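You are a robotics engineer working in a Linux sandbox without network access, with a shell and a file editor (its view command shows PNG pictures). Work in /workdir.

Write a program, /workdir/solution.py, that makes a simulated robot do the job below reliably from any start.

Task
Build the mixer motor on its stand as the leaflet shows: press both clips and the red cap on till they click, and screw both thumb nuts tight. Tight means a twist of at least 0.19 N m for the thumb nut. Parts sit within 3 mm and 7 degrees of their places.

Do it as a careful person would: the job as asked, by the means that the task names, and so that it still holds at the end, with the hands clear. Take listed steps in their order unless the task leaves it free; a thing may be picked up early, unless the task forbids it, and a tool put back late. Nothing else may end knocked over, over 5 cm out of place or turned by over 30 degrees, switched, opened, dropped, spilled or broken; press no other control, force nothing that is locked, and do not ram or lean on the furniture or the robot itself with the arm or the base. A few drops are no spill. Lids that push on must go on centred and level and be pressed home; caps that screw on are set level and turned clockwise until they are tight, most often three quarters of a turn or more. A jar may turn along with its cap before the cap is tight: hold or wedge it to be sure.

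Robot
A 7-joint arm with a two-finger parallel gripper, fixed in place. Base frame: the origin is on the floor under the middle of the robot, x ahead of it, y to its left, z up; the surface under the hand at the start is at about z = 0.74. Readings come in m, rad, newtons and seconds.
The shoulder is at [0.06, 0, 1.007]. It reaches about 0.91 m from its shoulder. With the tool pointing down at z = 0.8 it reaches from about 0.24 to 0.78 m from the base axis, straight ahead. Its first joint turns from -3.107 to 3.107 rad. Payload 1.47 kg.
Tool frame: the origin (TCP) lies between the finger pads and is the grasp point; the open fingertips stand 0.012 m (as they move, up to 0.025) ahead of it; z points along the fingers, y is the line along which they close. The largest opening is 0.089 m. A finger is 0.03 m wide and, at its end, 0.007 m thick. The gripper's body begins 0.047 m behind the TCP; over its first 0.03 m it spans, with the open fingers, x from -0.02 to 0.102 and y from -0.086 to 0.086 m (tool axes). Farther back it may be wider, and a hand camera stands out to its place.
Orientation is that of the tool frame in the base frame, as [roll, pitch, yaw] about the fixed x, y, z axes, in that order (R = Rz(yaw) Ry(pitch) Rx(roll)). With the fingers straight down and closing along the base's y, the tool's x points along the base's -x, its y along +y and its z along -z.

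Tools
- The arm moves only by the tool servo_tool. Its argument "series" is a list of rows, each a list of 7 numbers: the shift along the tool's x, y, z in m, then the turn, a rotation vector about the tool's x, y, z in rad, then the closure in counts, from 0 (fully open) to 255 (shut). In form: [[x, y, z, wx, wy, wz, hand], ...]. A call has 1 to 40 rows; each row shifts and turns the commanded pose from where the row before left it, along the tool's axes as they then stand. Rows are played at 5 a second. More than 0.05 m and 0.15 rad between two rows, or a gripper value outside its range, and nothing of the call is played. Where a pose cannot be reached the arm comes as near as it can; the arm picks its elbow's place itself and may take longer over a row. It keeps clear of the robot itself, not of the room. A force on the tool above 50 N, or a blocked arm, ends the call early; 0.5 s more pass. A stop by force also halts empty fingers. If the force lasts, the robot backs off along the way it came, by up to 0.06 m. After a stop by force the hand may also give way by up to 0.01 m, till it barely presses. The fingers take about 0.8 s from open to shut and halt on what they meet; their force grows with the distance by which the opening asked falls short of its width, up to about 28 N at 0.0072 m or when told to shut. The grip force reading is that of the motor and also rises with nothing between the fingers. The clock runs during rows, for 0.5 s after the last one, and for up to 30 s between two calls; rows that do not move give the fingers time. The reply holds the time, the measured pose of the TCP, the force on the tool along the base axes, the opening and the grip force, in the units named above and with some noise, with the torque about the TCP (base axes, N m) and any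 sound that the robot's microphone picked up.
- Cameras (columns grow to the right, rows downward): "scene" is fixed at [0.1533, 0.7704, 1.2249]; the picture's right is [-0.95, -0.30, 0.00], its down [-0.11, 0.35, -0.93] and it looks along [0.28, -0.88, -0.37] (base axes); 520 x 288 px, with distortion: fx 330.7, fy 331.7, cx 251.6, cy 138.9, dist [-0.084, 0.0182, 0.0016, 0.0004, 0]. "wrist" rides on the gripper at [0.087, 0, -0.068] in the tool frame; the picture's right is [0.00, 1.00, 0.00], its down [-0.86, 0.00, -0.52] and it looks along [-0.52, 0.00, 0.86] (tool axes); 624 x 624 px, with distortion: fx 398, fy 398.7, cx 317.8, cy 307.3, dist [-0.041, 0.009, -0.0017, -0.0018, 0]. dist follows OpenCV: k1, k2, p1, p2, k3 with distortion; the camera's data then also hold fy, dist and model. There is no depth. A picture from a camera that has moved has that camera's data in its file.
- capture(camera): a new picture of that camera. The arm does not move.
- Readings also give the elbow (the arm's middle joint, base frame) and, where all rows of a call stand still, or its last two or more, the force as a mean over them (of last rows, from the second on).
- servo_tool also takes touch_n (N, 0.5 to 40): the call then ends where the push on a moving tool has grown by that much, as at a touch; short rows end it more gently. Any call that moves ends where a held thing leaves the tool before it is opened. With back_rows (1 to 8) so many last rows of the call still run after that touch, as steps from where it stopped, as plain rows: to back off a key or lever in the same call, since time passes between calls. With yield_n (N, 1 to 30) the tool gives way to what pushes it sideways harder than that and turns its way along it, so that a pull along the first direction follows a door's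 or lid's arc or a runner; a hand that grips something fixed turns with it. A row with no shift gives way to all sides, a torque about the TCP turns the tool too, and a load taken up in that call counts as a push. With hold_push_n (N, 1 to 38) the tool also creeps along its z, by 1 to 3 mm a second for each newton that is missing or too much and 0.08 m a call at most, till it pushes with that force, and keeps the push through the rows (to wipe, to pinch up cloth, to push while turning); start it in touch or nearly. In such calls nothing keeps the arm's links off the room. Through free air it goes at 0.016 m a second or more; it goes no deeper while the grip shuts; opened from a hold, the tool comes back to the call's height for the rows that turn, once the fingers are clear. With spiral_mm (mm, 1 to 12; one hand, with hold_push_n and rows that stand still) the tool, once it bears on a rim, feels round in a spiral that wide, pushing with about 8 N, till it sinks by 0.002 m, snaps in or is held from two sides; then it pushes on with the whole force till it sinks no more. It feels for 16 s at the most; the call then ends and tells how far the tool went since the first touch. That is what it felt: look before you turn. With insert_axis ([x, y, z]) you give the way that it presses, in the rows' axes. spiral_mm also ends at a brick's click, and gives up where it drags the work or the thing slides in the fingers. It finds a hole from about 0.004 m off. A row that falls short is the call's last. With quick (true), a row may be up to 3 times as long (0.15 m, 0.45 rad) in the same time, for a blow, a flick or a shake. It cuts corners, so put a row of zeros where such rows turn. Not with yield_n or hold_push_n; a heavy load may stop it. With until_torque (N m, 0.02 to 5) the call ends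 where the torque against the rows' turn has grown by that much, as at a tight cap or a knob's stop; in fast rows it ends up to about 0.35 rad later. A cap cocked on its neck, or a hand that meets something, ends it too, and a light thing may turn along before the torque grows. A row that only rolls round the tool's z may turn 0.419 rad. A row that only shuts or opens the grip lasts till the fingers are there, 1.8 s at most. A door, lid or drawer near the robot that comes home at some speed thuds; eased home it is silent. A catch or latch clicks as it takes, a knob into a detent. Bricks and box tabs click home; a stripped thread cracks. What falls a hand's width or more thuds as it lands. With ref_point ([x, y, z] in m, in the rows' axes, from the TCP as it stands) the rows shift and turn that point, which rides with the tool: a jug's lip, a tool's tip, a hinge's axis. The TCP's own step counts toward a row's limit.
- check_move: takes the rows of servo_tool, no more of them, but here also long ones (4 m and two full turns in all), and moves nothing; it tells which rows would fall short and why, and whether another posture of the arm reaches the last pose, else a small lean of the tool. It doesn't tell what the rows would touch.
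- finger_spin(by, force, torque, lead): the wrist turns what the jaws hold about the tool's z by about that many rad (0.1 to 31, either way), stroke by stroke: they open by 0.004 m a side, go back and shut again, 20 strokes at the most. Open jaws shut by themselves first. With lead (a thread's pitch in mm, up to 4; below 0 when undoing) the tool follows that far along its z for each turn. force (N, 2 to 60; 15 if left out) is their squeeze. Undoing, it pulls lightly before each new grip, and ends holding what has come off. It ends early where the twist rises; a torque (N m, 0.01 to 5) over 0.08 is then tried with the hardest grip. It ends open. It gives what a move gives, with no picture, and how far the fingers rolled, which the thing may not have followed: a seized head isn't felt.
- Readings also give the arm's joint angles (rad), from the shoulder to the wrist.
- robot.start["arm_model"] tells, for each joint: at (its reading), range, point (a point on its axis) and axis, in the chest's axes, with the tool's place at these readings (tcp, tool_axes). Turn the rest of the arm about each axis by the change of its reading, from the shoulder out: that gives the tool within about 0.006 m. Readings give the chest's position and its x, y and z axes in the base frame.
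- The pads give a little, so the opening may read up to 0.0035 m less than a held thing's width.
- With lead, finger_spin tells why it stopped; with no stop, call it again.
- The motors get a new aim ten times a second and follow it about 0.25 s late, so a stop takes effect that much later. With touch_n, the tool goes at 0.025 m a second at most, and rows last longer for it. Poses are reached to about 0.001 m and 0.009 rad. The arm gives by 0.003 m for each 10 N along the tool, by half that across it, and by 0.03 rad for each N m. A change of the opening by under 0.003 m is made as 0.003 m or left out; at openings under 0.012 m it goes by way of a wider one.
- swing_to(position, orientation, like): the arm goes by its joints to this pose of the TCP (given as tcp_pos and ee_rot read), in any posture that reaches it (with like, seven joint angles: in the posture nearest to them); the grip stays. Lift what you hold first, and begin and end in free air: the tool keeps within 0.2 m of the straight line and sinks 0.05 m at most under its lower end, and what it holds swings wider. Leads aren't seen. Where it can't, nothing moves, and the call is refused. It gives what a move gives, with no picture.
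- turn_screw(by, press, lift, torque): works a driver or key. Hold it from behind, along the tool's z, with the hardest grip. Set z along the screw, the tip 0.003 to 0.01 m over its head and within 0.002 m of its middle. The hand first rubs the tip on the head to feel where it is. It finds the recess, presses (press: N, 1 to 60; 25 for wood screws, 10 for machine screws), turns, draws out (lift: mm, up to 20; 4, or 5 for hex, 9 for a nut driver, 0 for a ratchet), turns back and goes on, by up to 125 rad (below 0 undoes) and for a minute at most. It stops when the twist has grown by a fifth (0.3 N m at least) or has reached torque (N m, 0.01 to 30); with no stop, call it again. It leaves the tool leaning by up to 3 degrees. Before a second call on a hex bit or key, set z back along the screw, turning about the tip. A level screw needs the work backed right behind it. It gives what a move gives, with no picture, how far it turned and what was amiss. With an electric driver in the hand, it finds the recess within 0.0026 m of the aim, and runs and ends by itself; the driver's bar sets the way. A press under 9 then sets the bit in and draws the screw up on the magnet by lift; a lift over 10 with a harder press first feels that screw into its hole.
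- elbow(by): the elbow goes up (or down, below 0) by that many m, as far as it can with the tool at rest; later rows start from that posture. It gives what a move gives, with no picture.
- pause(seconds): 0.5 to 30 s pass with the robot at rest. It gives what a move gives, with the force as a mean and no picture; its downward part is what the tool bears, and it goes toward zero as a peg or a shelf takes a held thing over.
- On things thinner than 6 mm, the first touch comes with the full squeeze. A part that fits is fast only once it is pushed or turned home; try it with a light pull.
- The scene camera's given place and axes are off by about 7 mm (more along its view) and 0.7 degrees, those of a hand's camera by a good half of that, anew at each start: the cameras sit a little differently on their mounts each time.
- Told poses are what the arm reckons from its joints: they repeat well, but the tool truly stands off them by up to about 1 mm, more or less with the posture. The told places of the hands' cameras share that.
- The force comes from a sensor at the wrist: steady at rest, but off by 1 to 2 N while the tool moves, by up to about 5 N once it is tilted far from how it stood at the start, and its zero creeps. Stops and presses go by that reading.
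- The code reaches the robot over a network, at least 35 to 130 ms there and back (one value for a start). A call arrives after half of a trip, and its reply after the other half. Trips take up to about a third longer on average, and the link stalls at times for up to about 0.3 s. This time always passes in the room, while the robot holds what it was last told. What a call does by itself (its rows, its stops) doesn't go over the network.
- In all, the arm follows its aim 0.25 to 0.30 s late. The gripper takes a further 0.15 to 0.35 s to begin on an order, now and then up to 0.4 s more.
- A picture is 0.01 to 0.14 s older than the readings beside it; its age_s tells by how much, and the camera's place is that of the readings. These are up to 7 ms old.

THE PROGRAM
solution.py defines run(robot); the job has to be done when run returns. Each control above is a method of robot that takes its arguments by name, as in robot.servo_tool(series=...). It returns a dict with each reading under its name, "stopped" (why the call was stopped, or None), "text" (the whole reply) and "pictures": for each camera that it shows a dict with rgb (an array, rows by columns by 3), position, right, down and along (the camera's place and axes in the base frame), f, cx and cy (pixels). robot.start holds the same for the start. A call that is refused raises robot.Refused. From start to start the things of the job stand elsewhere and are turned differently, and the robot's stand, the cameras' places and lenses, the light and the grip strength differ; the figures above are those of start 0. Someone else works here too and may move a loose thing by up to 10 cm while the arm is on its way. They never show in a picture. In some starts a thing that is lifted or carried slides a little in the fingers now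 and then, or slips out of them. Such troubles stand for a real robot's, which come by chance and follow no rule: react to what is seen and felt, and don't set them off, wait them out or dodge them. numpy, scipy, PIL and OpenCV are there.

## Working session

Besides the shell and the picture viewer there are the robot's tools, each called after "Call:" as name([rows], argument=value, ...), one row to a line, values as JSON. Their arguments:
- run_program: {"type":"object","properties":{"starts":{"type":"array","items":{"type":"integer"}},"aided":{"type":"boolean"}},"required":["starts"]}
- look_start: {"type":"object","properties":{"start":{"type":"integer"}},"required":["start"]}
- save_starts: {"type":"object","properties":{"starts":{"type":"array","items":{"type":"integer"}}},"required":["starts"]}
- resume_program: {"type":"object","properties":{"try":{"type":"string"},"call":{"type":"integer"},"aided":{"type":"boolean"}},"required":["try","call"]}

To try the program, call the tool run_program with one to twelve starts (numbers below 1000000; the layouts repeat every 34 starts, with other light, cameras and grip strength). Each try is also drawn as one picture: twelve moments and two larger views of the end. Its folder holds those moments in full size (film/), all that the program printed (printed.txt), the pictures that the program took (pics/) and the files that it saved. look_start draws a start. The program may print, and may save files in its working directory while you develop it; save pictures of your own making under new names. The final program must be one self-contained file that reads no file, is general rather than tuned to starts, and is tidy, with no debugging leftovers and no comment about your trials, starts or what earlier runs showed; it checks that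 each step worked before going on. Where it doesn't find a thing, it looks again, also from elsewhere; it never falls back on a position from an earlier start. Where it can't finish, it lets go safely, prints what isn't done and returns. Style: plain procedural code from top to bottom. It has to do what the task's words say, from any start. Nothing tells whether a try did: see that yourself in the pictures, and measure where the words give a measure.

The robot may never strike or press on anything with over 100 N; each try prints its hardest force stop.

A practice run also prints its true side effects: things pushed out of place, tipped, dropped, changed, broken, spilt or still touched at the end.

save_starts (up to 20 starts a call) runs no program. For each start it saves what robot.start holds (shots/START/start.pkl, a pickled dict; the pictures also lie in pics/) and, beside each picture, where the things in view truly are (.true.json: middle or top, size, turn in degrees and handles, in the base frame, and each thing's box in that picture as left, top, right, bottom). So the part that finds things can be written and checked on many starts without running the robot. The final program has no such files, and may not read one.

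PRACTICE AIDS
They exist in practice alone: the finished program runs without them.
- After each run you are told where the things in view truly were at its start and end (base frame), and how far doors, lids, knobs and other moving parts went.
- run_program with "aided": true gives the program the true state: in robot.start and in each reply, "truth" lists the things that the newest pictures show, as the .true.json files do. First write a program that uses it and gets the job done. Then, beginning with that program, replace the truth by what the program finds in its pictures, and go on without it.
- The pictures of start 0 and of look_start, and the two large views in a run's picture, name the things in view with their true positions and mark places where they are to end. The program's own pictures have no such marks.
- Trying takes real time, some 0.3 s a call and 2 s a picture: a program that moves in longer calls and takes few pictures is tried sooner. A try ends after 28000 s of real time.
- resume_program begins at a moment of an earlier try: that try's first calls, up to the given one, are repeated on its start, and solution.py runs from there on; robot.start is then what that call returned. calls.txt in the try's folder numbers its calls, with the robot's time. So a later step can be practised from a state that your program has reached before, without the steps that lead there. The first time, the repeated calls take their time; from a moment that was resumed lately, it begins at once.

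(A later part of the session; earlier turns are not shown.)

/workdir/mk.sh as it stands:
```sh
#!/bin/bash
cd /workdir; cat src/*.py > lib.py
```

Call:
run_program(starts=[1020,1021,1022,1023,1024,1025,1026,1027,1028,1029,1030,1031])

```text
start 1020: the program ran to its end; ended at 1187 s after 594 calls; force stops 0; side effects: none; picture: runs/032_start1020/film.png
truly, at the start (base frame, m): motor bearing middle [0.367, 0.229, 0.744], turned 9.0 degrees; motor bearing middle [0.373, 0.073, 0.744], turned 116.0 degrees; mixer armature middle [0.539, 0.228, 0.81], turned -50.0 degrees; air baffle middle [0.523, -0.403, 0.755], turned 84.0 degrees; wound stator middle [0.424, -0.182, 0.767], turned 118.0 degrees; insulating collar middle [0.421, -0.349, 0.749], turned 85.0 degrees; brush plate middle [0.693, -0.489, 0.746], turned 102.0 degrees; motor brush middle [0.436, 0.188, 0.757], turned -133.0 degrees; copper choke middle [0.427, 0.103, 0.758], turned -145.0 degrees; motor brush middle [0.664, 0.102, 0.748], turned 82.0 degrees; copper choke middle [0.479, 0.238, 0.749], turned -103.0 degrees; bearing bridge middle [0.539, -0.496, 0.757], turned 7.0 degrees; brush clip middle [0.477, 0.213, 0.749], turned -86.0 degrees; thumb nut middle [0.404, -0.086, 0.754], turned 43.0 degrees; brush clip middle [0.572, 0.126, 0.755], turned 74.0 degrees; thumb nut middle [0.585, -0.296, 0.754], turned -134.0 degrees
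truly, at the end (base frame, m): mixer armature middle [0.555, -0.175, 0.817], turned -80.0 degrees; air baffle middle [0.555, -0.175, 0.777], turned 90.0 degrees; wound stator middle [0.555, -0.175, 0.81], turned 90.0 degrees; insulating collar middle [0.555, -0.175, 0.837], turned 90.0 degrees; brush plate middle [0.555, -0.175, 0.852], turned 90.0 degrees; bearing bridge middle [0.555, -0.175, 0.867], turned 90.0 degrees; brush clip middle [0.576, -0.175, 0.863], turned -91.0 degrees; thumb nut middle [0.555, -0.213, 0.892], turned 24.0 degrees; brush clip middle [0.534, -0.175, 0.863], turned 90.0 degrees; thumb nut middle [0.555, -0.137, 0.892], turned -40.0 degrees; bearing cap middle [0.555, -0.175, 0.885], turned -82.0 degrees; motor leaflet middle [0.747, -0.203, 0.873], turned -90.0 degrees; motor parts board middle [0.52, 0.07, 0.753], turned -90.0 degrees
The motor is built.

start 1021: the program ran to its end; ended at 1119 s after 511 calls; force stops 0; side effects: none; picture: runs/032_start1021/film.png
truly, at the start (base frame, m): motor bearing middle [0.281, 0.351, 0.753], turned -137.0 degrees; mixer armature middle [0.276, 0.175, 0.81], turned -55.0 degrees; air baffle middle [0.415, 0.118, 0.755], turned -105.0 degrees; wound stator middle [0.644, 0.023, 0.767], turned 0.0 degrees; insulating collar middle [0.731, -0.112, 0.749], turned -172.0 degrees; brush plate middle [0.474, 0.005, 0.746], turned 85.0 degrees; motor brush middle [0.515, 0.033, 0.744], turned -48.0 degrees; copper choke middle [0.446, 0.465, 0.749], turned 51.0 degrees; bearing bridge middle [0.815, 0.003, 0.757], turned -99.0 degrees; thumb nut middle [0.486, 0.285, 0.754], turned -159.0 degrees; brush clip middle [0.579, 0.092, 0.746], turned -107.0 degrees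; thumb nut middle [0.218, 0.404, 0.763], turned -105.0 degrees; bearing cap middle [0.384, 0.22, 0.754], turned -26.0 degrees; motor parts board middle [0.318, 0.346, 0.753], turned -45.0 degrees; motor leaflet middle [0.664, 0.316, 0.873], turned -45.0 degrees
truly, at the end (base frame, m): air baffle middle [0.516, 0.198, 0.777], turned 135.0 degrees; wound stator middle [0.516, 0.198, 0.81], turned -45.0 degrees; insulating collar middle [0.516, 0.198, 0.837], turned 135.0 degrees; brush plate middle [0.516, 0.199, 0.852], turned 135.0 degrees; motor brush middle [0.502, 0.184, 0.859], turned 136.0 degrees; bearing bridge middle [0.516, 0.198, 0.867], turned -45.0 degrees; brush clip middle [0.531, 0.213, 0.863], turned -45.0 degrees; thumb nut middle [0.489, 0.225, 0.892], turned 178.0 degrees; brush clip middle [0.501, 0.184, 0.863], turned -45.0 degrees; thumb nut middle [0.543, 0.171, 0.892], turned -124.0 degrees; bearing cap middle [0.516, 0.198, 0.885], turned -26.0 degrees; motor leaflet middle [0.664, 0.316, 0.873], turned -45.0 degrees; motor parts board middle [0.318, 0.347, 0.753], turned -45.0 degrees
Trying again: the stator is no longer where it was.
The motor is built.

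start 1022: the program ran to its end; ended at 1019 s after 506 calls; force stops 0; side effects: none; picture: runs/032_start1022/film.png
truly, at the start (base frame, m): motor bearing middle [0.235, 0.42, 0.744], turned -57.0 degrees; motor bearing middle [0.101, 0.489, 0.753], turned 77.0 degrees; mixer armature middle [-0.071, 0.611, 0.81], turned -58.0 degrees; air baffle middle [0.29, 0.312, 0.755], turned -51.0 degrees; wound stator middle [0.42, 0.252, 0.767], turned -130.0 degrees; insulating collar middle [0.375, 0.386, 0.749], turned 84.0 degrees; brush plate middle [0.659, 0.372, 0.746], turned -84.0 degrees; motor brush middle [0.189, 0.38, 0.748], turned 88.0 degrees; copper choke middle [0.135, 0.813, 0.749], turned -107.0 degrees; motor brush middle [0.024, 0.779, 0.748], turned -97.0 degrees; copper choke middle [0.192, 0.468, 0.749], turned -122.0 degrees; bearing bridge middle [0.559, 0.277, 0.757], turned 171.0 degrees; brush clip middle [0.136, 0.518, 0.755], turned -137.0 degrees; thumb nut middle [-0.001, 0.672, 0.763], turned 72.0 degrees; brush clip middle [0.409, 0.467, 0.746], turned -176.0 degrees; thumb nut middle [-0.009, 0.565, 0.754], turned -39.0 degrees
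truly, at the end (base frame, m): mixer armature middle [0.304, 0.481, 0.817], turned -84.0 degrees; air baffle middle [0.304, 0.481, 0.777], turned -45.0 degrees; wound stator middle [0.304, 0.481, 0.81], turned 135.0 degrees; insulating collar middle [0.304, 0.481, 0.837], turned 135.0 degrees; brush plate middle [0.304, 0.481, 0.852], turned -45.0 degrees; motor brush middle [0.319, 0.496, 0.859], turned 135.0 degrees; bearing bridge middle [0.304, 0.481, 0.867], turned 135.0 degrees; brush clip middle [0.319, 0.496, 0.863], turned 135.0 degrees; thumb nut middle [0.331, 0.454, 0.892], turned 50.0 degrees; brush clip middle [0.289, 0.466, 0.863], turned 135.0 degrees; thumb nut middle [0.277, 0.508, 0.892], turned -60.0 degrees; bearing cap middle [0.304, 0.481, 0.885], turned 114.0 degrees; motor leaflet middle [0.453, 0.604, 0.873], turned -46.0 degrees; motor parts board middle [0.106, 0.629, 0.753], turned -45.0 degrees
The motor is built.

start 1023: the program ran to its end; ended at 1298 s after 677 calls; force stops 0; side effects: none; picture: runs/032_start1023/film.png
truly, at the start (base frame, m): motor bearing middle [0.521, 0.508, 0.753], turned -144.0 degrees; motor bearing middle [0.672, 0.464, 0.744], turned -42.0 degrees; mixer armature middle [0.736, 0.512, 0.81], turned -162.0 degrees; air baffle middle [0.376, 0.036, 0.755], turned -130.0 degrees; wound stator middle [0.483, 0.048, 0.767], turned -78.0 degrees; insulating collar middle [0.421, -0.131, 0.749], turned -165.0 degrees; brush plate middle [0.71, -0.163, 0.746], turned -85.0 degrees; motor brush middle [0.477, 0.579, 0.748], turned -103.0 degrees; copper choke middle [0.57, 0.244, 0.749], turned -63.0 degrees; motor brush middle [0.359, 0.579, 0.748], turned -13.0 degrees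; copper choke middle [0.355, 0.166, 0.749], turned -69.0 degrees; bearing bridge middle [0.526, -0.112, 0.757], turned -121.0 degrees; brush clip middle [0.34, 0.301, 0.746], turned 116.0 degrees; thumb nut middle [0.586, 0.562, 0.754], turned 72.0 degrees; brush clip middle [0.333, 0.263, 0.746], turned 51.0 degrees; thumb nut middle [0.472, 0.215, 0.76], turned -74.0 degrees
truly, at the end (base frame, m): air baffle middle [0.505, 0.175, 0.777], turned 90.0 degrees; wound stator middle [0.505, 0.175, 0.81], turned -90.0 degrees; insulating collar middle [0.505, 0.175, 0.837], turned -90.0 degrees; brush plate middle [0.505, 0.175, 0.852], turned -90.0 degrees; motor brush middle [0.485, 0.175, 0.859], turned -90.0 degrees; motor brush middle [0.526, 0.175, 0.859], turned -90.0 degrees; bearing bridge middle [0.504, 0.175, 0.867], turned -90.0 degrees; brush clip middle [0.526, 0.175, 0.863], turned -91.0 degrees; thumb nut middle [0.505, 0.213, 0.892], turned 50.0 degrees; brush clip middle [0.484, 0.175, 0.863], turned -90.0 degrees; thumb nut middle [0.505, 0.137, 0.892], turned -109.0 degrees; bearing cap middle [0.504, 0.175, 0.885], turned -144.0 degrees; motor leaflet middle [0.694, 0.155, 0.873], turned -90.0 degrees; motor parts board middle [0.47, 0.42, 0.753], turned -90.0 degrees
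Trying again: no free way for the arm.
Trying again: the thumb nut has slipped.
Trying again: the thumb nut was not gripped as planned.
Trying again: the thumb nut is no longer where it was.
The motor is built.

start 1024: the program ran to its end; ended at 1016 s after 484 calls; force stops 0; side effects: none; picture: runs/032_start1024/film.png
truly, at the start (base frame, m): motor bearing middle [0.525, 0.2, 0.75], turned -38.0 degrees; motor bearing middle [0.459, 0.158, 0.744], turned 134.0 degrees; mixer armature middle [0.149, 0.395, 0.81], turned 168.0 degrees; air baffle middle [0.392, 0.205, 0.755], turned 86.0 degrees; wound stator middle [0.55, 0.117, 0.767], turned -118.0 degrees; insulating collar middle [0.632, -0.004, 0.749], turned 163.0 degrees; brush plate middle [0.747, 0.058, 0.746], turned 151.0 degrees; motor brush middle [0.591, 0.196, 0.748], turned -54.0 degrees; copper choke middle [0.235, 0.291, 0.749], turned -119.0 degrees; motor brush middle [0.158, 0.477, 0.748], turned -12.0 degrees; bearing bridge middle [0.847, 0.181, 0.757], turned -151.0 degrees; brush clip middle [0.311, 0.325, 0.755], turned 118.0 degrees; thumb nut middle [0.432, 0.354, 0.763], turned -97.0 degrees; brush clip middle [0.496, 0.361, 0.746], turned -137.0 degrees; thumb nut middle [0.446, 0.607, 0.754], turned 116.0 degrees; bearing cap middle [0.33, 0.456, 0.756], turned 28.0 degrees
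truly, at the end (base frame, m): air baffle middle [0.516, 0.269, 0.777], turned 135.0 degrees; wound stator middle [0.516, 0.269, 0.81], turned -45.0 degrees; insulating collar middle [0.516, 0.269, 0.837], turned 135.0 degrees; brush plate middle [0.516, 0.269, 0.852], turned 135.0 degrees; bearing bridge middle [0.516, 0.269, 0.867], turned 135.0 degrees; brush clip middle [0.531, 0.284, 0.863], turned 135.0 degrees; thumb nut middle [0.489, 0.296, 0.892], turned -123.0 degrees; brush clip middle [0.501, 0.254, 0.863], turned 135.0 degrees; thumb nut middle [0.543, 0.242, 0.892], turned 96.0 degrees; bearing cap middle [0.516, 0.269, 0.885], turned 28.0 degrees; motor leaflet middle [0.664, 0.388, 0.873], turned -45.0 degrees; motor parts board middle [0.318, 0.417, 0.753], turned -45.0 degrees
Trying again: the collar is no longer where it was.
The motor is built.

start 1025: the program ran to its end; ended at 1069 s after 527 calls; force stops 0; side effects: none; picture: runs/032_start1025/film.png
truly, at the start (base frame, m): motor bearing middle [0.566, 0.137, 0.744], turned 72.0 degrees; motor bearing middle [0.105, 0.441, 0.744], turned 81.0 degrees; mixer armature middle [0.436, 0.15, 0.81], turned -116.0 degrees; air baffle middle [0.518, 0.072, 0.755], turned -23.0 degrees; wound stator middle [0.827, 0.151, 0.767], turned -173.0 degrees; insulating collar middle [0.722, -0.052, 0.749], turned 122.0 degrees; brush plate middle [0.739, 0.067, 0.746], turned 122.0 degrees; motor brush middle [0.541, 0.333, 0.748], turned -97.0 degrees; copper choke middle [0.349, 0.406, 0.758], turned -31.0 degrees; motor brush middle [0.347, 0.215, 0.748], turned -51.0 degrees; copper choke middle [0.359, 0.632, 0.749], turned 107.0 degrees; bearing bridge middle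 [0.641, 0.186, 0.757], turned 98.0 degrees; brush clip middle [0.272, 0.402, 0.755], turned -9.0 degrees; thumb nut middle [0.153, 0.482, 0.754], turned 122.0 degrees; brush clip middle [0.534, 0.609, 0.746], turned 69.0 degrees; thumb nut middle [0.498, 0.361, 0.754], turned -94.0 degrees
truly, at the end (base frame, m): mixer armature middle [0.516, 0.269, 0.817], turned -116.0 degrees; air baffle middle [0.517, 0.269, 0.777], turned -45.0 degrees; wound stator middle [0.517, 0.269, 0.81], turned 135.0 degrees; insulating collar middle [0.516, 0.269, 0.837], turned 135.0 degrees; brush plate middle [0.517, 0.269, 0.852], turned 135.0 degrees; motor brush middle [0.531, 0.283, 0.859], turned -45.0 degrees; bearing bridge middle [0.517, 0.269, 0.867], turned 135.0 degrees; brush clip middle [0.502, 0.254, 0.863], turned -45.0 degrees; thumb nut middle [0.543, 0.242, 0.892], turned 101.0 degrees; brush clip middle [0.532, 0.283, 0.863], turned 135.0 degrees; thumb nut middle [0.489, 0.296, 0.892], turned -121.0 degrees; bearing cap middle [0.517, 0.269, 0.885], turned -12.0 degrees; motor leaflet middle [0.664, 0.388, 0.873], turned -45.0 degrees; motor parts board middle [0.318, 0.417, 0.753], turned -45.0 degrees
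Trying again: the collar is no longer where it was.
The motor is built.

start 1026: the program ran to its end; ended at 1175 s after 579 calls; force stops 0; side effects: none; picture: runs/032_start1026/film.png
truly, at the start (base frame, m): motor bearing middle [0.338, 0.237, 0.744], turned 99.0 degrees; motor bearing middle [0.267, 0.589, 0.753], turned 47.0 degrees; mixer armature middle [0.37, 0.175, 0.81], turned 162.0 degrees; air baffle middle [0.687, -0.032, 0.755], turned -127.0 degrees; wound stator middle [0.629, 0.196, 0.767], turned 104.0 degrees; insulating collar middle [0.535, 0.09, 0.749], turned 86.0 degrees; brush plate middle [0.759, 0.079, 0.746], turned -99.0 degrees; motor brush middle [0.084, 0.493, 0.748], turned 44.0 degrees; copper choke middle [0.383, 0.499, 0.758], turned -42.0 degrees; motor brush middle [0.131, 0.542, 0.748], turned -147.0 degrees; copper choke middle [0.21, 0.324, 0.749], turned -170.0 degrees; bearing bridge middle [0.554, 0.244, 0.757], turned -136.0 degrees; brush clip middle [0.204, 0.602, 0.746], turned 34.0 degrees; thumb nut middle [0.101, 0.426, 0.754], turned -59.0 degrees; brush clip middle [0.337, 0.486, 0.755], turned 70.0 degrees; thumb nut middle [0.477, 0.638, 0.754], turned -13.0 degrees
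truly, at the end (base frame, m): mixer armature middle [0.481, 0.304, 0.817], turned 165.0 degrees; air baffle middle [0.481, 0.304, 0.777], turned -45.0 degrees; wound stator middle [0.48, 0.304, 0.81], turned 135.0 degrees; insulating collar middle [0.481, 0.304, 0.837], turned 135.0 degrees; brush plate middle [0.481, 0.304, 0.852], turned -45.0 degrees; motor brush middle [0.496, 0.319, 0.859], turned 135.0 degrees; bearing bridge middle [0.48, 0.304, 0.867], turned 135.0 degrees; brush clip middle [0.496, 0.319, 0.863], turned -45.0 degrees; thumb nut middle [0.508, 0.277, 0.892], turned -78.0 degrees; brush clip middle [0.466, 0.289, 0.863], turned 136.0 degrees; thumb nut middle [0.454, 0.331, 0.892], turned -67.0 degrees; bearing cap middle [0.48, 0.304, 0.885], turned -166.0 degrees; motor leaflet middle [0.628, 0.423, 0.873], turned -45.0 degrees; motor parts board middle [0.283, 0.453, 0.753], turned -45.0 degrees
Trying again: the bearing is no longer where it was.
Trying again: the armature has slipped.
The motor is built.

start 1027: the program ran to its end; ended at 1139 s after 589 calls; force stops 0; side effects: none; picture: runs/032_start1027/film.png
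truly, at the start (base frame, m): motor bearing middle [0.382, 0.263, 0.744], turned 122.0 degrees; motor bearing middle [0.39, 0.334, 0.75], turned -78.0 degrees; mixer armature middle [0.089, 0.475, 0.81], turned -123.0 degrees; air baffle middle [0.41, 0.138, 0.755], turned -118.0 degrees; wound stator middle [0.551, 0.236, 0.767], turned 49.0 degrees; insulating collar middle [0.684, 0.051, 0.749], turned -67.0 degrees; brush plate middle [0.587, 0.117, 0.746], turned 32.0 degrees; motor brush middle [0.44, 0.291, 0.754], turned 13.0 degrees; copper choke middle [0.347, 0.412, 0.758], turned 66.0 degrees; motor brush middle [0.144, 0.621, 0.748], turned 164.0 degrees; copper choke middle [0.258, 0.716, 0.749], turned -119.0 degrees; bearing bridge middle [0.767, 0.178, 0.757], turned 99.0 degrees; brush clip middle [0.451, 0.438, 0.746], turned -140.0 degrees; thumb nut middle [0.353, 0.549, 0.754], turned -78.0 degrees; brush clip middle [0.137, 0.511, 0.755], turned -89.0 degrees; thumb nut middle [0.048, 0.527, 0.754], turned 160.0 degrees
truly, at the end (base frame, m): mixer armature middle [0.445, 0.34, 0.817], turned -153.0 degrees; air baffle middle [0.445, 0.339, 0.777], turned 135.0 degrees; wound stator middle [0.445, 0.339, 0.81], turned 135.0 degrees; insulating collar middle [0.445, 0.339, 0.837], turned -45.0 degrees; brush plate middle [0.446, 0.34, 0.852], turned -45.0 degrees; motor brush middle [0.431, 0.325, 0.859], turned -45.0 degrees; motor brush middle [0.461, 0.355, 0.859], turned 135.0 degrees; bearing bridge middle [0.445, 0.339, 0.867], turned 135.0 degrees; brush clip middle [0.431, 0.325, 0.863], turned 135.0 degrees; thumb nut middle [0.419, 0.366, 0.892], turned 98.0 degrees; brush clip middle [0.461, 0.355, 0.863], turned -45.0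 degrees; thumb nut middle [0.472, 0.313, 0.892], turned 138.0 degrees; bearing cap middle [0.445, 0.339, 0.885], turned -51.0 degrees; motor leaflet middle [0.586, 0.477, 0.873], turned -45.0 degrees; motor parts board middle [0.247, 0.488, 0.753], turned -45.0 degrees
Trying again: the bearing has slipped.
Trying again: the bearing is no longer where it was.
The motor is built.

start 1028: the program ran to its end; ended at 1151 s after 578 calls; force stops 0; side effects: none; picture: runs/032_start1028/film.png
truly, at the start (base frame, m): motor bearing middle [0.473, 0.305, 0.753], turned 174.0 degrees; motor bearing middle [0.489, -0.032, 0.75], turned -107.0 degrees; mixer armature middle [0.452, 0.23, 0.819], turned 87.0 degrees; air baffle middle [0.361, -0.065, 0.755], turned -88.0 degrees; wound stator middle [0.466, -0.207, 0.767], turned -23.0 degrees; insulating collar middle [0.344, -0.299, 0.749], turned 16.0 degrees; brush plate middle [0.64, -0.296, 0.746], turned -59.0 degrees; motor brush middle [0.371, 0.333, 0.757], turned -74.0 degrees; copper choke middle [0.51, 0.082, 0.749], turned -1.0 degrees; motor brush middle [0.391, 0.375, 0.757], turned 168.0 degrees; copper choke middle [0.362, 0.092, 0.749], turned 70.0 degrees; bearing bridge middle [0.309, -0.188, 0.757], turned 77.0 degrees; brush clip middle [0.657, 0.371, 0.746], turned 73.0 degrees; thumb nut middle [0.288, 0.312, 0.754], turned 38.0 degrees; brush clip middle [0.297, 0.432, 0.746], turned 41.0 degrees; thumb nut middle [0.4, 0.45, 0.754], turned -91.0 degrees
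truly, at the end (base frame, m): air baffle middle [0.455, 0.025, 0.777], turned -90.0 degrees; wound stator middle [0.456, 0.025, 0.81], turned -90.0 degrees; insulating collar middle [0.456, 0.025, 0.837], turned 90.0 degrees; brush plate middle [0.456, 0.025, 0.852], turned -90.0 degrees; motor brush middle [0.435, 0.025, 0.859], turned -90.0 degrees; motor brush middle [0.476, 0.025, 0.859], turned -90.0 degrees; bearing bridge middle [0.455, 0.025, 0.867], turned 90.0 degrees; brush clip middle [0.435, 0.025, 0.863], turned 90.0 degrees; thumb nut middle [0.455, 0.063, 0.892], turned 1.0 degrees; brush clip middle [0.477, 0.025, 0.863], turned 90.0 degrees; thumb nut middle [0.455, -0.013, 0.892], turned -113.0 degrees; bearing cap middle [0.455, 0.025, 0.885], turned 61.0 degrees; motor leaflet middle [0.644, 0.005, 0.873], turned -90.0 degrees; motor parts board middle [0.42, 0.27, 0.753], turned -90.0 degrees
Trying again: the bearing has slipped.
Trying again: the brush plate has slipped.
Trying again: the brush has slipped.
Trying again: the thumb nut has slipped.
The motor is built.

start 1029: the program ran to its end; ended at 978 s after 494 calls; force stops 0; side effects: none; picture: runs/032_start1029/film.png
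truly, at the start (base frame, m): motor bearing middle [0.381, -0.127, 0.744], turned 85.0 degrees; motor bearing middle [0.471, -0.319, 0.744], turned 115.0 degrees; mixer armature middle [0.385, 0.067, 0.81], turned -153.0 degrees; air baffle middle [0.454, -0.138, 0.755], turned 108.0 degrees; wound stator middle [0.561, -0.329, 0.767], turned -115.0 degrees; insulating collar middle [0.469, -0.515, 0.749], turned -119.0 degrees; brush plate middle [0.593, -0.515, 0.746], turned 45.0 degrees; motor brush middle [0.598, 0.126, 0.757], turned 107.0 degrees; copper choke middle [0.391, 0.144, 0.749], turned -21.0 degrees; motor brush middle [0.54, -0.12, 0.754], turned -31.0 degrees; copper choke middle [0.55, 0.228, 0.749], turned 154.0 degrees; bearing bridge middle [0.711, -0.499, 0.757], turned -128.0 degrees; brush clip middle [0.505, 0.096, 0.755], turned -81.0 degrees; thumb nut middle [0.514, 0.04, 0.763], turned -96.0 degrees; thumb nut middle [0.766, 0.065, 0.754], turned 19.0 degrees; bearing cap middle [0.537, -0.041, 0.756], turned -135.0 degrees
truly, at the end (base frame, m): mixer armature middle [0.555, -0.175, 0.817], turned -123.0 degrees; air baffle middle [0.556, -0.174, 0.777], turned 90.0 degrees; wound stator middle [0.556, -0.175, 0.81], turned -90.0 degrees; insulating collar middle [0.555, -0.174, 0.837], turned -90.0 degrees; brush plate middle [0.555, -0.174, 0.852], turned 90.0 degrees; motor brush middle [0.534, -0.174, 0.859], turned 90.0 degrees; bearing bridge middle [0.555, -0.174, 0.867], turned -90.0 degrees; brush clip middle [0.576, -0.174, 0.863], turned -90.0 degrees; thumb nut middle [0.555, -0.137, 0.892], turned -117.0 degrees; brush clip middle [0.534, -0.174, 0.863], turned -90.0 degrees; thumb nut middle [0.555, -0.213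, 0.892], turned 0.0 degrees; bearing cap middle [0.555, -0.174, 0.885], turned -135.0 degrees; motor leaflet middle [0.749, -0.203, 0.873], turned -90.0 degrees; motor parts board middle [0.52, 0.07, 0.753], turned -90.0 degrees
The motor is built.

start 1030: the program ran to its end; ended at 570 s after 348 calls; force stops 0; side effects: mot field on the floor; picture: runs/032_start1030/film.png
truly, at the start (base frame, m): motor bearing middle [0.33, 0.431, 0.753], turned 72.0 degrees; motor bearing middle [0.269, 0.252, 0.744], turned -117.0 degrees; mixer armature middle [0.622, 0.195, 0.81], turned -140.0 degrees; air baffle middle [0.464, 0.14, 0.755], turned -128.0 degrees; wound stator middle [0.564, 0.084, 0.767], turned 45.0 degrees; insulating collar middle [0.681, -0.067, 0.749], turned -29.0 degrees; brush plate middle [0.797, -0.001, 0.746], turned 42.0 degrees; motor brush middle [0.171, 0.367, 0.748], turned 56.0 degrees; copper choke middle [0.421, 0.387, 0.758], turned -141.0 degrees; motor brush middle [0.457, 0.521, 0.748], turned -113.0 degrees; copper choke middle [0.203, 0.342, 0.749], turned 52.0 degrees; bearing bridge middle [0.722, 0.078, 0.757], turned -158.0 degrees; brush clip middle [0.197, 0.485, 0.746], turned 126.0 degrees; thumb nut middle [0.434, 0.259, 0.754], turned 161.0 degrees; brush clip middle [0.377, 0.199, 0.749], turned 1.0 degrees; thumb nut middle [0.526, 0.331, 0.754], turned 0.0 degrees
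truly, at the end (base frame, m): motor bearing middle [0.33, 0.431, 0.753], turned 72.0 degrees; mixer armature middle [0.551, 0.233, 0.817], turned -170.0 degrees; air baffle middle [0.552, 0.234, 0.777], turned 135.0 degrees; wound stator middle [0.098, -0.541, 0.027], turned -127.0 degrees; insulating collar middle [0.681, -0.067, 0.749], turned -29.0 degrees; brush plate middle [0.797, -0.001, 0.746], turned 42.0 degrees; motor brush middle [0.171, 0.367, 0.748], turned 56.0 degrees; copper choke middle [0.421, 0.387, 0.758], turned -141.0 degrees; motor brush middle [0.457, 0.521, 0.748], turned -113.0 degrees; copper choke middle [0.203, 0.342, 0.749], turned 52.0 degrees; bearing bridge middle [0.722, 0.078, 0.757], turned -158.0 degrees; brush clip middle [0.197, 0.485, 0.746], turned 126.0 degrees; thumb nut middle [0.434, 0.259, 0.754], turned 161.0 degrees; brush clip middle [0.377, 0.199, 0.749], turned -76.0 degrees; thumb nut middle [0.526, 0.331, 0.754], turned 0.0 degrees; bearing cap middle [0.444, 0.616, 0.747], turned -159.0 degrees
Trying again: the stator has slipped.
Trying again: the stator was not found.
Trying again: the stator was not found.
Trying again: the stator was not found.
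Not done: stator, collar, brush plate, choke, choke, brush, brush, clip, clip, bridge, bearing, red cap, thumb nut, thumb nut

start 1031: the program ran to its end; ended at 1123 s after 561 calls; force stops 0; side effects: none; picture: runs/032_start1031/film.png
truly, at the start (base frame, m): motor bearing middle [0.509, 0.281, 0.75], turned 9.0 degrees; motor bearing middle [0.5, 0.12, 0.744], turned 149.0 degrees; mixer armature middle [0.481, 0.593, 0.81], turned -161.0 degrees; air baffle middle [0.565, 0.024, 0.755], turned -38.0 degrees; wound stator middle [0.673, 0.067, 0.767], turned -18.0 degrees; insulating collar middle [0.733, -0.112, 0.749], turned 106.0 degrees; brush plate middle [0.854, -0.042, 0.746], turned -31.0 degrees; motor brush middle [0.575, 0.107, 0.748], turned 7.0 degrees; copper choke middle [0.267, 0.458, 0.749], turned 4.0 degrees; motor brush middle [0.54, 0.271, 0.748], turned 43.0 degrees; copper choke middle [0.463, 0.274, 0.758], turned -162.0 degrees; bearing bridge middle [0.931, 0.038, 0.757], turned 152.0 degrees; brush clip middle [0.547, 0.439, 0.746], turned -12.0 degrees; thumb nut middle [0.464, 0.195, 0.754], turned 66.0 degrees; brush clip middle [0.419, 0.568, 0.746], turned 130.0 degrees; thumb nut middle [0.313, 0.352, 0.763], turned -32.0 degrees
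truly, at the end (base frame, m): mixer armature middle [0.587, 0.198, 0.817], turned 169.0 degrees; air baffle middle [0.587, 0.198, 0.777], turned -45.0 degrees; wound stator middle [0.587, 0.198, 0.81], turned -45.0 degrees; insulating collar middle [0.587, 0.198, 0.837], turned 135.0 degrees; brush plate middle [0.587, 0.198, 0.852], turned -45.0 degrees; bearing bridge middle [0.587, 0.198, 0.867], turned 135.0 degrees; brush clip middle [0.572, 0.183, 0.863], turned 135.0 degrees; thumb nut middle [0.56, 0.225, 0.892], turned 63.0 degrees; brush clip middle [0.601, 0.212, 0.863], turned 135.0 degrees; thumb nut middle [0.614, 0.171, 0.892], turned -51.0 degrees; bearing cap middle [0.587, 0.198, 0.885], turned 76.0 degrees; motor leaflet middle [0.772, 0.275, 0.873], turned -43.0 degrees; motor parts board middle [0.369, 0.334, 0.753], turned -46.0 degrees
Trying again: the bearing has slipped.
Trying again: the thumb nut is no longer where it was.
Trying again: the thumb nut has slipped.
The motor is built.
```

```bash
cd /workdir && cmp solution.py tmp/solution_032.py && ls runs/032_start1030 runs/032_start1030/film && grep -v capture runs/032_start1030/calls.txt | cut -c1-200 | sed -n 95,135p
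```

```text
runs/032_start1030:
calls.txt
film
film.png
pics
printed.txt
solution.py

runs/032_start1030/film:
00_0s.png
01_27s.png
02_73s.png
03_107s.png
04_137s.png
05_162s.png
06_207s.png
07_248s.png
08_318s.png
09_398s.png
10_473s.png
11_570s.png
134 250.3 s servo_tool
136 252.8 s swing_to
138 255.2 s servo_tool
140 257.2 s servo_tool
141 259.3 s swing_to
142 261.1 s servo_tool
144 262.4 s servo_tool
145 264.3 s swing_to
146 265.3 s servo_tool
148 266.5 s servo_tool
149 268.2 s swing_to
150 269.2 s servo_tool
152 270.9 s swing_to
154 272.3 s swing_to
156 274.1 s swing_to
158 283.0 s servo_tool
159 286.1 s swing_to
160 288.3 s servo_tool
161 290.1 s servo_tool
163 291.6 s servo_tool
164 292.6 s servo_tool
165 293.7 s swing_to
166 295.7 s servo_tool
168 297.2 s servo_tool
169 300.4 s swing_to
170 301.6 s servo_tool
171 302.6 s servo_tool
173 303.8 s servo_tool
174 305.0 s swing_to
175 306.0 s servo_tool
177 307.2 s servo_tool
178 308.2 s servo_tool
179 310.1 s swing_to
180 312.0 s servo_tool
182 313.1 s servo_tool
183 314.3 s swing_to
184 315.5 s servo_tool
186 318.0 s servo_tool
187 320.4 s swing_to
188 322.4 s servo_tool
189 324.2 s servo_tool
```

View /workdir/runs/032_start1030/film.png

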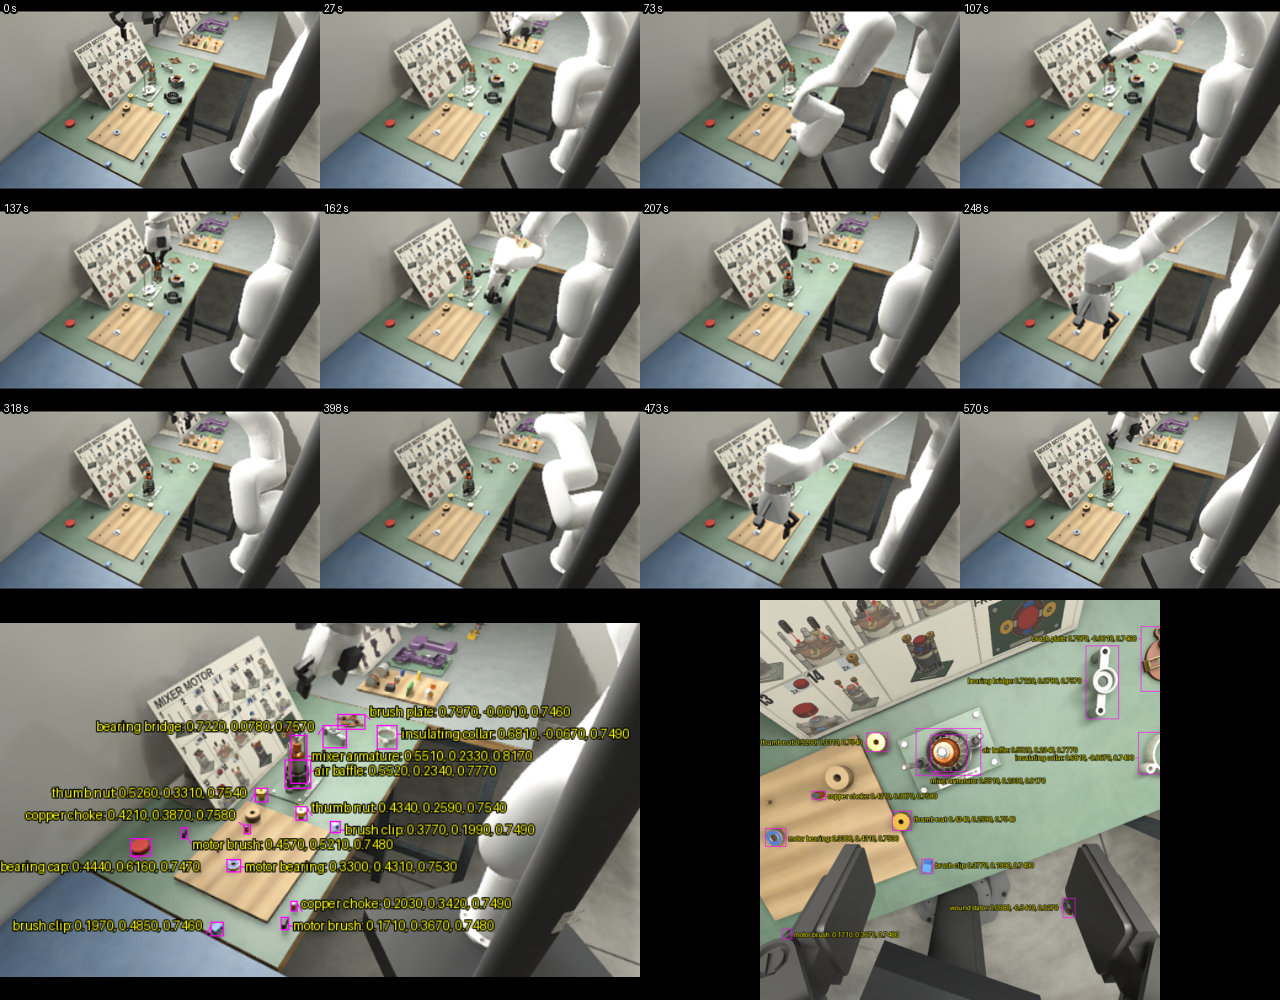

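```bash
cd /workdir && awk '$2>160 && $2<222' runs/032_start1030/calls.txt | cut -c1-120 | tr '\n' ';'; echo; ls runs/032_start1030/pics | grep png | sed -n 20,40p | tr '\n' ' '; head -3 runs/032_start1030/calls.txt
```

```text
81 160.2 s servo_tool;82 161.9 s servo_tool;83 163.9 s servo_tool;84 165.1 s servo_tool;85 173.8 s servo_tool;86 174.6 s servo_tool;87 174.7 s capture;88 176.0 s servo_tool;89 177.0 s servo_tool;90 177.1 s capture;91 178.2 s servo_tool;92 183.1 s servo_tool;93 184.7 s servo_tool;94 186.8 s servo_tool;95 186.9 s capture;96 188.2 s servo_tool;97 188.3 s capture;98 190.1 s servo_tool;99 192.3 s swing_to;100 193.2 s servo_tool;101 193.3 s capture;102 194.4 s servo_tool;103 194.5 s capture;104 195.5 s servo_tool;105 197.4 s servo_tool;106 199.2 s servo_tool;107 200.4 s servo_tool;108 207.1 s servo_tool;109 208.7 s pause;110 209.5 s servo_tool;111 211.3 s servo_tool;112 214.4 s swing_to;113 215.3 s servo_tool;114 215.4 s capture;115 216.5 s servo_tool;116 219.2 s swing_to;117 221.0 s servo_tool;
069_wrist.png 078_wrist.png 082_wrist.png 088_wrist.png 090_wrist.png 094_wrist.png 097_wrist.png 106_wrist.png 109_wrist.png 115_wrist.png 117_wrist.png 122_wrist.png 124_wrist.png 136_wrist.png 142_wrist.png 144_wrist.png 146_wrist.png 149_wrist.png 151_wrist.png 153_wrist.png 155_wrist.png 1 1.0 s servo_tool
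2 4.4 s swing_to
3 4.5 s capture
```

```bash
cd /workdir && ./mk.sh && cp exp_main.py solution.py && cat exp_main.py && ls resume.txt 2>/dev/null
```

```text
import sys; sys.path.insert(0,'/workdir')
import lib
from lib import *
import dev, traceback
np.set_printoptions(suppress=True,linewidth=200)
TUMBLE=False
def tumble(job,kind,rng):
    if job.lost_at: search(job,kind)
    part=next(p for p in job.parts if p.kind is kind)
    if part.pose is None: return True
    ground=obstacles(job,[part]); start=site(job,part,part.pose,ground=ground)
    for spot in free_spots(job,part,ground):
        goal=site(job,part,laid(job,kind,part.pose[:3,:3] if tilt_of(kind,part.pose)<5 else np.eye(3),spot),5.0,ground)
        move=best_move(job,kind,start,goal)
        if move: break
    else: return True
    pick=approach(job,part,move)
    if pick is None: return
    take(job,part,move,pick)
    R=rot(Z,heading(shoulder_way(job,spot))+180+rng.uniform(-30,30))@rot(Y,rng.uniform(*( (5,25) if kind is ARMATURE else (50,80))))@DOWN
    T=frame(spot+Z*(rng.uniform(70,130)+(60 if kind is ARMATURE else 0)),R)
    travel(job,T); job.held=None; part.pose=None; set_fingers(job,90); job.robot.pause(seconds=2)
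    job.lost_at.append(spot); rise(job); search(job,kind)
    say(job,'DROPPED',kind.name,None if part.pose is None else (part.pose[2,:3],middle_of(kind,part.pose)-spot,job.robot.miss(kind,part.pose)))
    return True
def run(robot):
    job=dev.start(robot)
    try:
        if not job.parts:
            any(attempt(job,survey) for _ in range(2))
            say(job,'SURVEY',[p.kind.name for p in job.parts if p.pose is None])
            if TUMBLE:
                rng=np.random.default_rng(int(abs(robot.start['tcp_pos'][1])*1e4))
                for kind in (ARMATURE,BAFFLE,STATOR,COLLAR,PLATE,BRIDGE,CAP):
                    any(attempt(job,tumble,kind,rng) for _ in range(3))
        build(job)
        attempt(job,stand_back)
    except Exception: traceback.print_exc(file=sys.stdout)
    say(job,'END',fitted_count(job))
    print(' '*3000+'.')
```

Call:
run_program(starts=[1023,250,251,252,253,254,255,256,257,258,259,260], aided=true)

```text
start 1023: the program ran to its end; ended at 1164 s after 596 calls; force stops 0; side effects: none; picture: runs/033_start1023/film.png
truly, at the start (base frame, m): motor bearing middle [0.521, 0.508, 0.753], turned -144.0 degrees; motor bearing middle [0.672, 0.464, 0.744], turned -42.0 degrees; mixer armature middle [0.736, 0.512, 0.81], turned -162.0 degrees; air baffle middle [0.376, 0.036, 0.755], turned -130.0 degrees; wound stator middle [0.483, 0.048, 0.767], turned -78.0 degrees; insulating collar middle [0.421, -0.131, 0.749], turned -165.0 degrees; brush plate middle [0.71, -0.163, 0.746], turned -85.0 degrees; motor brush middle [0.477, 0.579, 0.748], turned -103.0 degrees; copper choke middle [0.57, 0.244, 0.749], turned -63.0 degrees; motor brush middle [0.359, 0.579, 0.748], turned -13.0 degrees; copper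 choke middle [0.355, 0.166, 0.749], turned -69.0 degrees; bearing bridge middle [0.526, -0.112, 0.757], turned -121.0 degrees; brush clip middle [0.34, 0.301, 0.746], turned 116.0 degrees; thumb nut middle [0.586, 0.562, 0.754], turned 72.0 degrees; brush clip middle [0.333, 0.263, 0.746], turned 51.0 degrees; thumb nut middle [0.472, 0.215, 0.76], turned -74.0 degrees
truly, at the end (base frame, m): air baffle middle [0.505, 0.176, 0.777], turned 90.0 degrees; wound stator middle [0.506, 0.175, 0.81], turned -90.0 degrees; insulating collar middle [0.506, 0.175, 0.837], turned -90.0 degrees; brush plate middle [0.506, 0.175, 0.852], turned -90.0 degrees; motor brush middle [0.485, 0.175, 0.859], turned -90.0 degrees; motor brush middle [0.526, 0.175, 0.859], turned -90.0 degrees; bearing bridge middle [0.505, 0.175, 0.867], turned -90.0 degrees; brush clip middle [0.527, 0.175, 0.863], turned -90.0 degrees; thumb nut middle [0.505, 0.137, 0.892], turned 41.0 degrees; brush clip middle [0.485, 0.175, 0.863], turned -90.0 degrees; thumb nut middle [0.505, 0.213, 0.892], turned -98.0 degrees; bearing cap middle [0.505, 0.175, 0.885], turned -142.0 degrees; motor leaflet middle [0.694, 0.155, 0.873], turned -90.0 degrees; motor parts board middle [0.47, 0.42, 0.753], turned -90.0 degrees
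                                                                                                                                                                                                                                                                                                                                                                                                                                                                                                                                                                                                                                                                                                                                                                                                                                                                                                                                                                                                                                                                                                                                                                                                                                                                                                                                                                                                                                                                                                                                                                                                                                                                                                                                                                                                                                                                                                                                                                                                                                                                                                                                                                                                                                                                                                                                                                                                                                                                                                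                                                                                                  .

start 250: the program ran to its end; ended at 1169 s after 562 calls; force stops 0; side effects: none; picture: runs/033_start250/film.png
truly, at the start (base frame, m): motor bearing middle [0.279, 0.41, 0.753], turned 170.0 degrees; motor bearing middle [0.376, 0.354, 0.753], turned 152.0 degrees; mixer armature middle [0.387, 0.188, 0.81], turned -151.0 degrees; air baffle middle [0.545, 0.113, 0.755], turned 50.0 degrees; wound stator middle [0.679, 0.1, 0.767], turned 42.0 degrees; insulating collar middle [0.626, -0.014, 0.749], turned -18.0 degrees; brush plate middle [0.753, 0.027, 0.746], turned 51.0 degrees; motor brush middle [0.395, 0.317, 0.757], turned -153.0 degrees; copper choke middle [0.217, 0.532, 0.749], turned 138.0 degrees; motor brush middle [0.488, 0.207, 0.744], turned -133.0 degrees; copper choke middle [0.361, 0.586, 0.749], turned -28.0 degrees; bearing bridge middle [0.81, 0.126, 0.757], turned 43.0 degrees; brush clip middle [0.481, 0.352, 0.746], turned 88.0 degrees; thumb nut middle [0.251, 0.354, 0.763], turned 172.0 degrees; brush clip middle [0.215, 0.468, 0.755], turned 63.0 degrees; thumb nut middle [0.598, 0.198, 0.754], turned 46.0 degrees
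truly, at the end (base frame, m): air baffle middle [0.517, 0.269, 0.777], turned -45.0 degrees; wound stator middle [0.517, 0.269, 0.81], turned -45.0 degrees; insulating collar middle [0.517, 0.268, 0.837], turned -45.0 degrees; brush plate middle [0.517, 0.269, 0.852], turned 135.0 degrees; bearing bridge middle [0.517, 0.269, 0.867], turned -45.0 degrees; brush clip middle [0.502, 0.254, 0.863], turned -45.0 degrees; thumb nut middle [0.543, 0.242, 0.892], turned 152.0 degrees; brush clip middle [0.532, 0.284, 0.863], turned -45.0 degrees; thumb nut middle [0.489, 0.296, 0.892], turned 23.0 degrees; bearing cap middle [0.517, 0.269, 0.885], turned -57.0 degrees; motor leaflet middle [0.664, 0.388, 0.873], turned -45.0 degrees; motor parts board middle [0.318, 0.417, 0.753], turned -45.0 degrees
                                                                                                                                                                                                                                                                                                                                                                                                                                                                                                                                                                                                                                                                                                                                                                                                                                                                                                                                                                                                                                                                                                                                                                                                                                                                                                                                                                                                                                                                                                                                                                                                                                                     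                                                                                                                                                                                                                                                                                                                                                                                                                                                                                                                                                                                                                                                                                                                                                                                                                                                                                                                                             .

start 251: the program ran to its end; ended at 1067 s after 529 calls; force stops 0; side effects: none; picture: runs/033_start251/film.png
truly, at the start (base frame, m): motor bearing middle [0.484, 0.518, 0.744], turned 49.0 degrees; motor bearing middle [0.216, 0.4, 0.753], turned -121.0 degrees; mixer armature middle [0.369, 0.192, 0.81], turned 118.0 degrees; air baffle middle [0.653, 0.096, 0.755], turned -142.0 degrees; wound stator middle [0.488, 0.113, 0.767], turned 136.0 degrees; insulating collar middle [0.672, -0.062, 0.749], turned -56.0 degrees; brush plate middle [0.731, 0.017, 0.746], turned 137.0 degrees; motor brush middle [0.571, 0.297, 0.748], turned -118.0 degrees; copper choke middle [0.227, 0.473, 0.749], turned -71.0 degrees; motor brush middle [0.452, 0.201, 0.748], turned 97.0 degrees; copper choke middle [0.305, 0.472, 0.758], turned 67.0 degrees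; bearing bridge middle [0.842, 0.092, 0.757], turned -120.0 degrees; brush clip middle [0.342, 0.281, 0.755], turned 87.0 degrees; thumb nut middle [0.287, 0.563, 0.754], turned 66.0 degrees; brush clip middle [0.501, 0.317, 0.746], turned -13.0 degrees; thumb nut middle [0.151, 0.388, 0.754], turned 16.0 degrees
truly, at the end (base frame, m): mixer armature middle [0.552, 0.233, 0.817], turned 148.0 degrees; air baffle middle [0.551, 0.233, 0.777], turned 135.0 degrees; wound stator middle [0.551, 0.234, 0.81], turned 135.0 degrees; insulating collar middle [0.552, 0.234, 0.837], turned -45.0 degrees; brush plate middle [0.552, 0.234, 0.852], turned 135.0 degrees; bearing bridge middle [0.552, 0.234, 0.867], turned -45.0 degrees; brush clip middle [0.537, 0.219, 0.863], turned 135.0 degrees; thumb nut middle [0.525, 0.26, 0.892], turned 40.0 degrees; brush clip middle [0.567, 0.249, 0.863], turned 135.0 degrees; thumb nut middle [0.578, 0.206, 0.892], turned -4.0 degrees; bearing cap middle [0.552, 0.234, 0.885], turned 5.0 degrees; motor leaflet middle [0.699, 0.353, 0.873], turned -45.0 degrees; motor parts board middle [0.354, 0.382, 0.753], turned -45.0 degrees
                                                                                                                                                                                                                                                                                                                                                                                                                                                                                                                                                                                                                                                                                                                                                                                                                                                                                                                                                                                                                                                                                                                                                                                                                                                          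                                                                                                                                                                                                                                                                                                                                                                                                                                                                                                                                                                                                                                                                                                                                                                                                                                                                                                                                                                                                                                                                                                                                                                                                                                                                                                                                        .

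start 252: the program ran to its end; ended at 1059 s after 508 calls; force stops 0; side effects: none; picture: runs/033_start252/film.png
truly, at the start (base frame, m): motor bearing middle [0.155, 0.394, 0.744], turned -82.0 degrees; motor bearing middle [0.361, 0.181, 0.744], turned -96.0 degrees; mixer armature middle [0.238, 0.363, 0.819], turned -122.0 degrees; air baffle middle [0.496, 0.118, 0.755], turned 66.0 degrees; wound stator middle [0.575, 0.246, 0.767], turned 50.0 degrees; insulating collar middle [0.412, 0.261, 0.749], turned 135.0 degrees; brush plate middle [0.683, 0.134, 0.746], turned -38.0 degrees; motor brush middle [0.456, 0.185, 0.748], turned -27.0 degrees; motor brush middle [0.336, 0.313, 0.748], turned 33.0 degrees; bearing bridge middle [0.601, 0.002, 0.757], turned -32.0 degrees; brush clip middle [0.363, 0.673, 0.746], turned 169.0 degrees; thumb nut middle [0.186, 0.548, 0.763], turned 24.0 degrees; brush clip middle [0.271, 0.266, 0.746], turned -93.0 degrees; thumb nut middle [0.386, 0.594, 0.754], turned 148.0 degrees; bearing cap middle [0.427, 0.427, 0.75], turned 173.0 degrees; motor leaflet middle [0.593, 0.459, 0.873], turned -45.0 degrees
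truly, at the end (base frame, m): air baffle middle [0.445, 0.339, 0.777], turned -45.0 degrees; wound stator middle [0.446, 0.34, 0.81], turned 135.0 degrees; insulating collar middle [0.446, 0.339, 0.837], turned 135.0 degrees; brush plate middle [0.446, 0.34, 0.852], turned -45.0 degrees; motor brush middle [0.431, 0.325, 0.859], turned -45.0 degrees; bearing bridge middle [0.445, 0.339, 0.867], turned -45.0 degrees; brush clip middle [0.461, 0.355, 0.863], turned 135.0 degrees; thumb nut middle [0.472, 0.313, 0.892], turned 10.0 degrees; brush clip middle [0.431, 0.325, 0.863], turned -45.0 degrees; thumb nut middle [0.419, 0.366, 0.892], turned 123.0 degrees; bearing cap middle [0.445, 0.339, 0.885], turned 179.0 degrees; motor leaflet middle [0.593, 0.459, 0.873], turned -45.0 degrees; motor parts board middle [0.247, 0.488, 0.753], turned -45.0 degrees
                                                                                                                                                                                                                                                                                                                                                                                                                                                                                                                                                                                                                                                                                                                                                                                                                                                                                                                                                                                                                                                                                                                                                                                                                                                                                                                                                                                                                                                                                                                                                                                       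                                                                                                                                                                                                                                                                                                                                                                                                                                                                                                                                                                                                                                                                                                                                                                                                                                                                                                                                                                                                           .

start 253: the program ran to its end; ended at 1116 s after 525 calls; force stops 0; side effects: none; picture: runs/033_start253/film.png
truly, at the start (base frame, m): motor bearing middle [0.222, 0.235, 0.744], turned 117.0 degrees; motor bearing middle [0.379, 0.158, 0.744], turned -173.0 degrees; mixer armature middle [0.585, 0.276, 0.793], turned -150.0 degrees; air baffle middle [0.621, -0.031, 0.755], turned 47.0 degrees; wound stator middle [0.44, 0.102, 0.767], turned -112.0 degrees; insulating collar middle [0.659, -0.135, 0.749], turned 176.0 degrees; brush plate middle [0.791, -0.022, 0.746], turned 3.0 degrees; copper choke middle [0.4, 0.197, 0.749], turned 75.0 degrees; motor brush middle [0.441, 0.26, 0.748], turned 79.0 degrees; bearing bridge middle [0.556, 0.048, 0.757], turned 105.0 degrees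; brush clip middle [0.462, 0.227, 0.752], turned 28.0 degrees; thumb nut middle [0.106, 0.353, 0.754], turned -21.0 degrees; brush clip middle [0.2, 0.467, 0.746], turned -163.0 degrees; thumb nut middle [0.262, 0.409, 0.763], turned 15.0 degrees; bearing cap middle [0.19, 0.35, 0.756], turned 12.0 degrees
truly, at the end (base frame, m): air baffle middle [0.516, 0.198, 0.777], turned 135.0 degrees; wound stator middle [0.517, 0.198, 0.81], turned -45.0 degrees; insulating collar middle [0.517, 0.198, 0.837], turned 135.0 degrees; brush plate middle [0.516, 0.198, 0.852], turned -45.0 degrees; motor brush middle [0.502, 0.183, 0.859], turned 135.0 degrees; bearing bridge middle [0.516, 0.198, 0.867], turned 135.0 degrees; brush clip middle [0.501, 0.183, 0.863], turned 135.0 degrees; thumb nut middle [0.543, 0.171, 0.892], turned -44.0 degrees; brush clip middle [0.531, 0.212, 0.863], turned 135.0 degrees; thumb nut middle [0.489, 0.225, 0.892], turned -7.0 degrees; bearing cap middle [0.516, 0.198, 0.885], turned 12.0 degrees; motor leaflet middle [0.671, 0.324, 0.873], turned -45.0 degrees; motor parts board middle [0.318, 0.346, 0.753], turned -45.0 degrees
                                                                                                                                                                                                                                                                                                                                                                                                                                                                                                                                                                                                                                                                                                                                                                                                                                                                                                                                                                                                                                                                                                                                                                                                                                                                 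                                                                                                                                                                                                                                                                                                                                                                                                                                                                                                                                                                                                                                                                                                                                                                                                                                                                                                                                                                                                                                                                                                                                                                                                                                                                                                                                 .

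start 254: the program ran to its end; ended at 1165 s after 588 calls; force stops 0; side effects: none; picture: runs/033_start254/film.png
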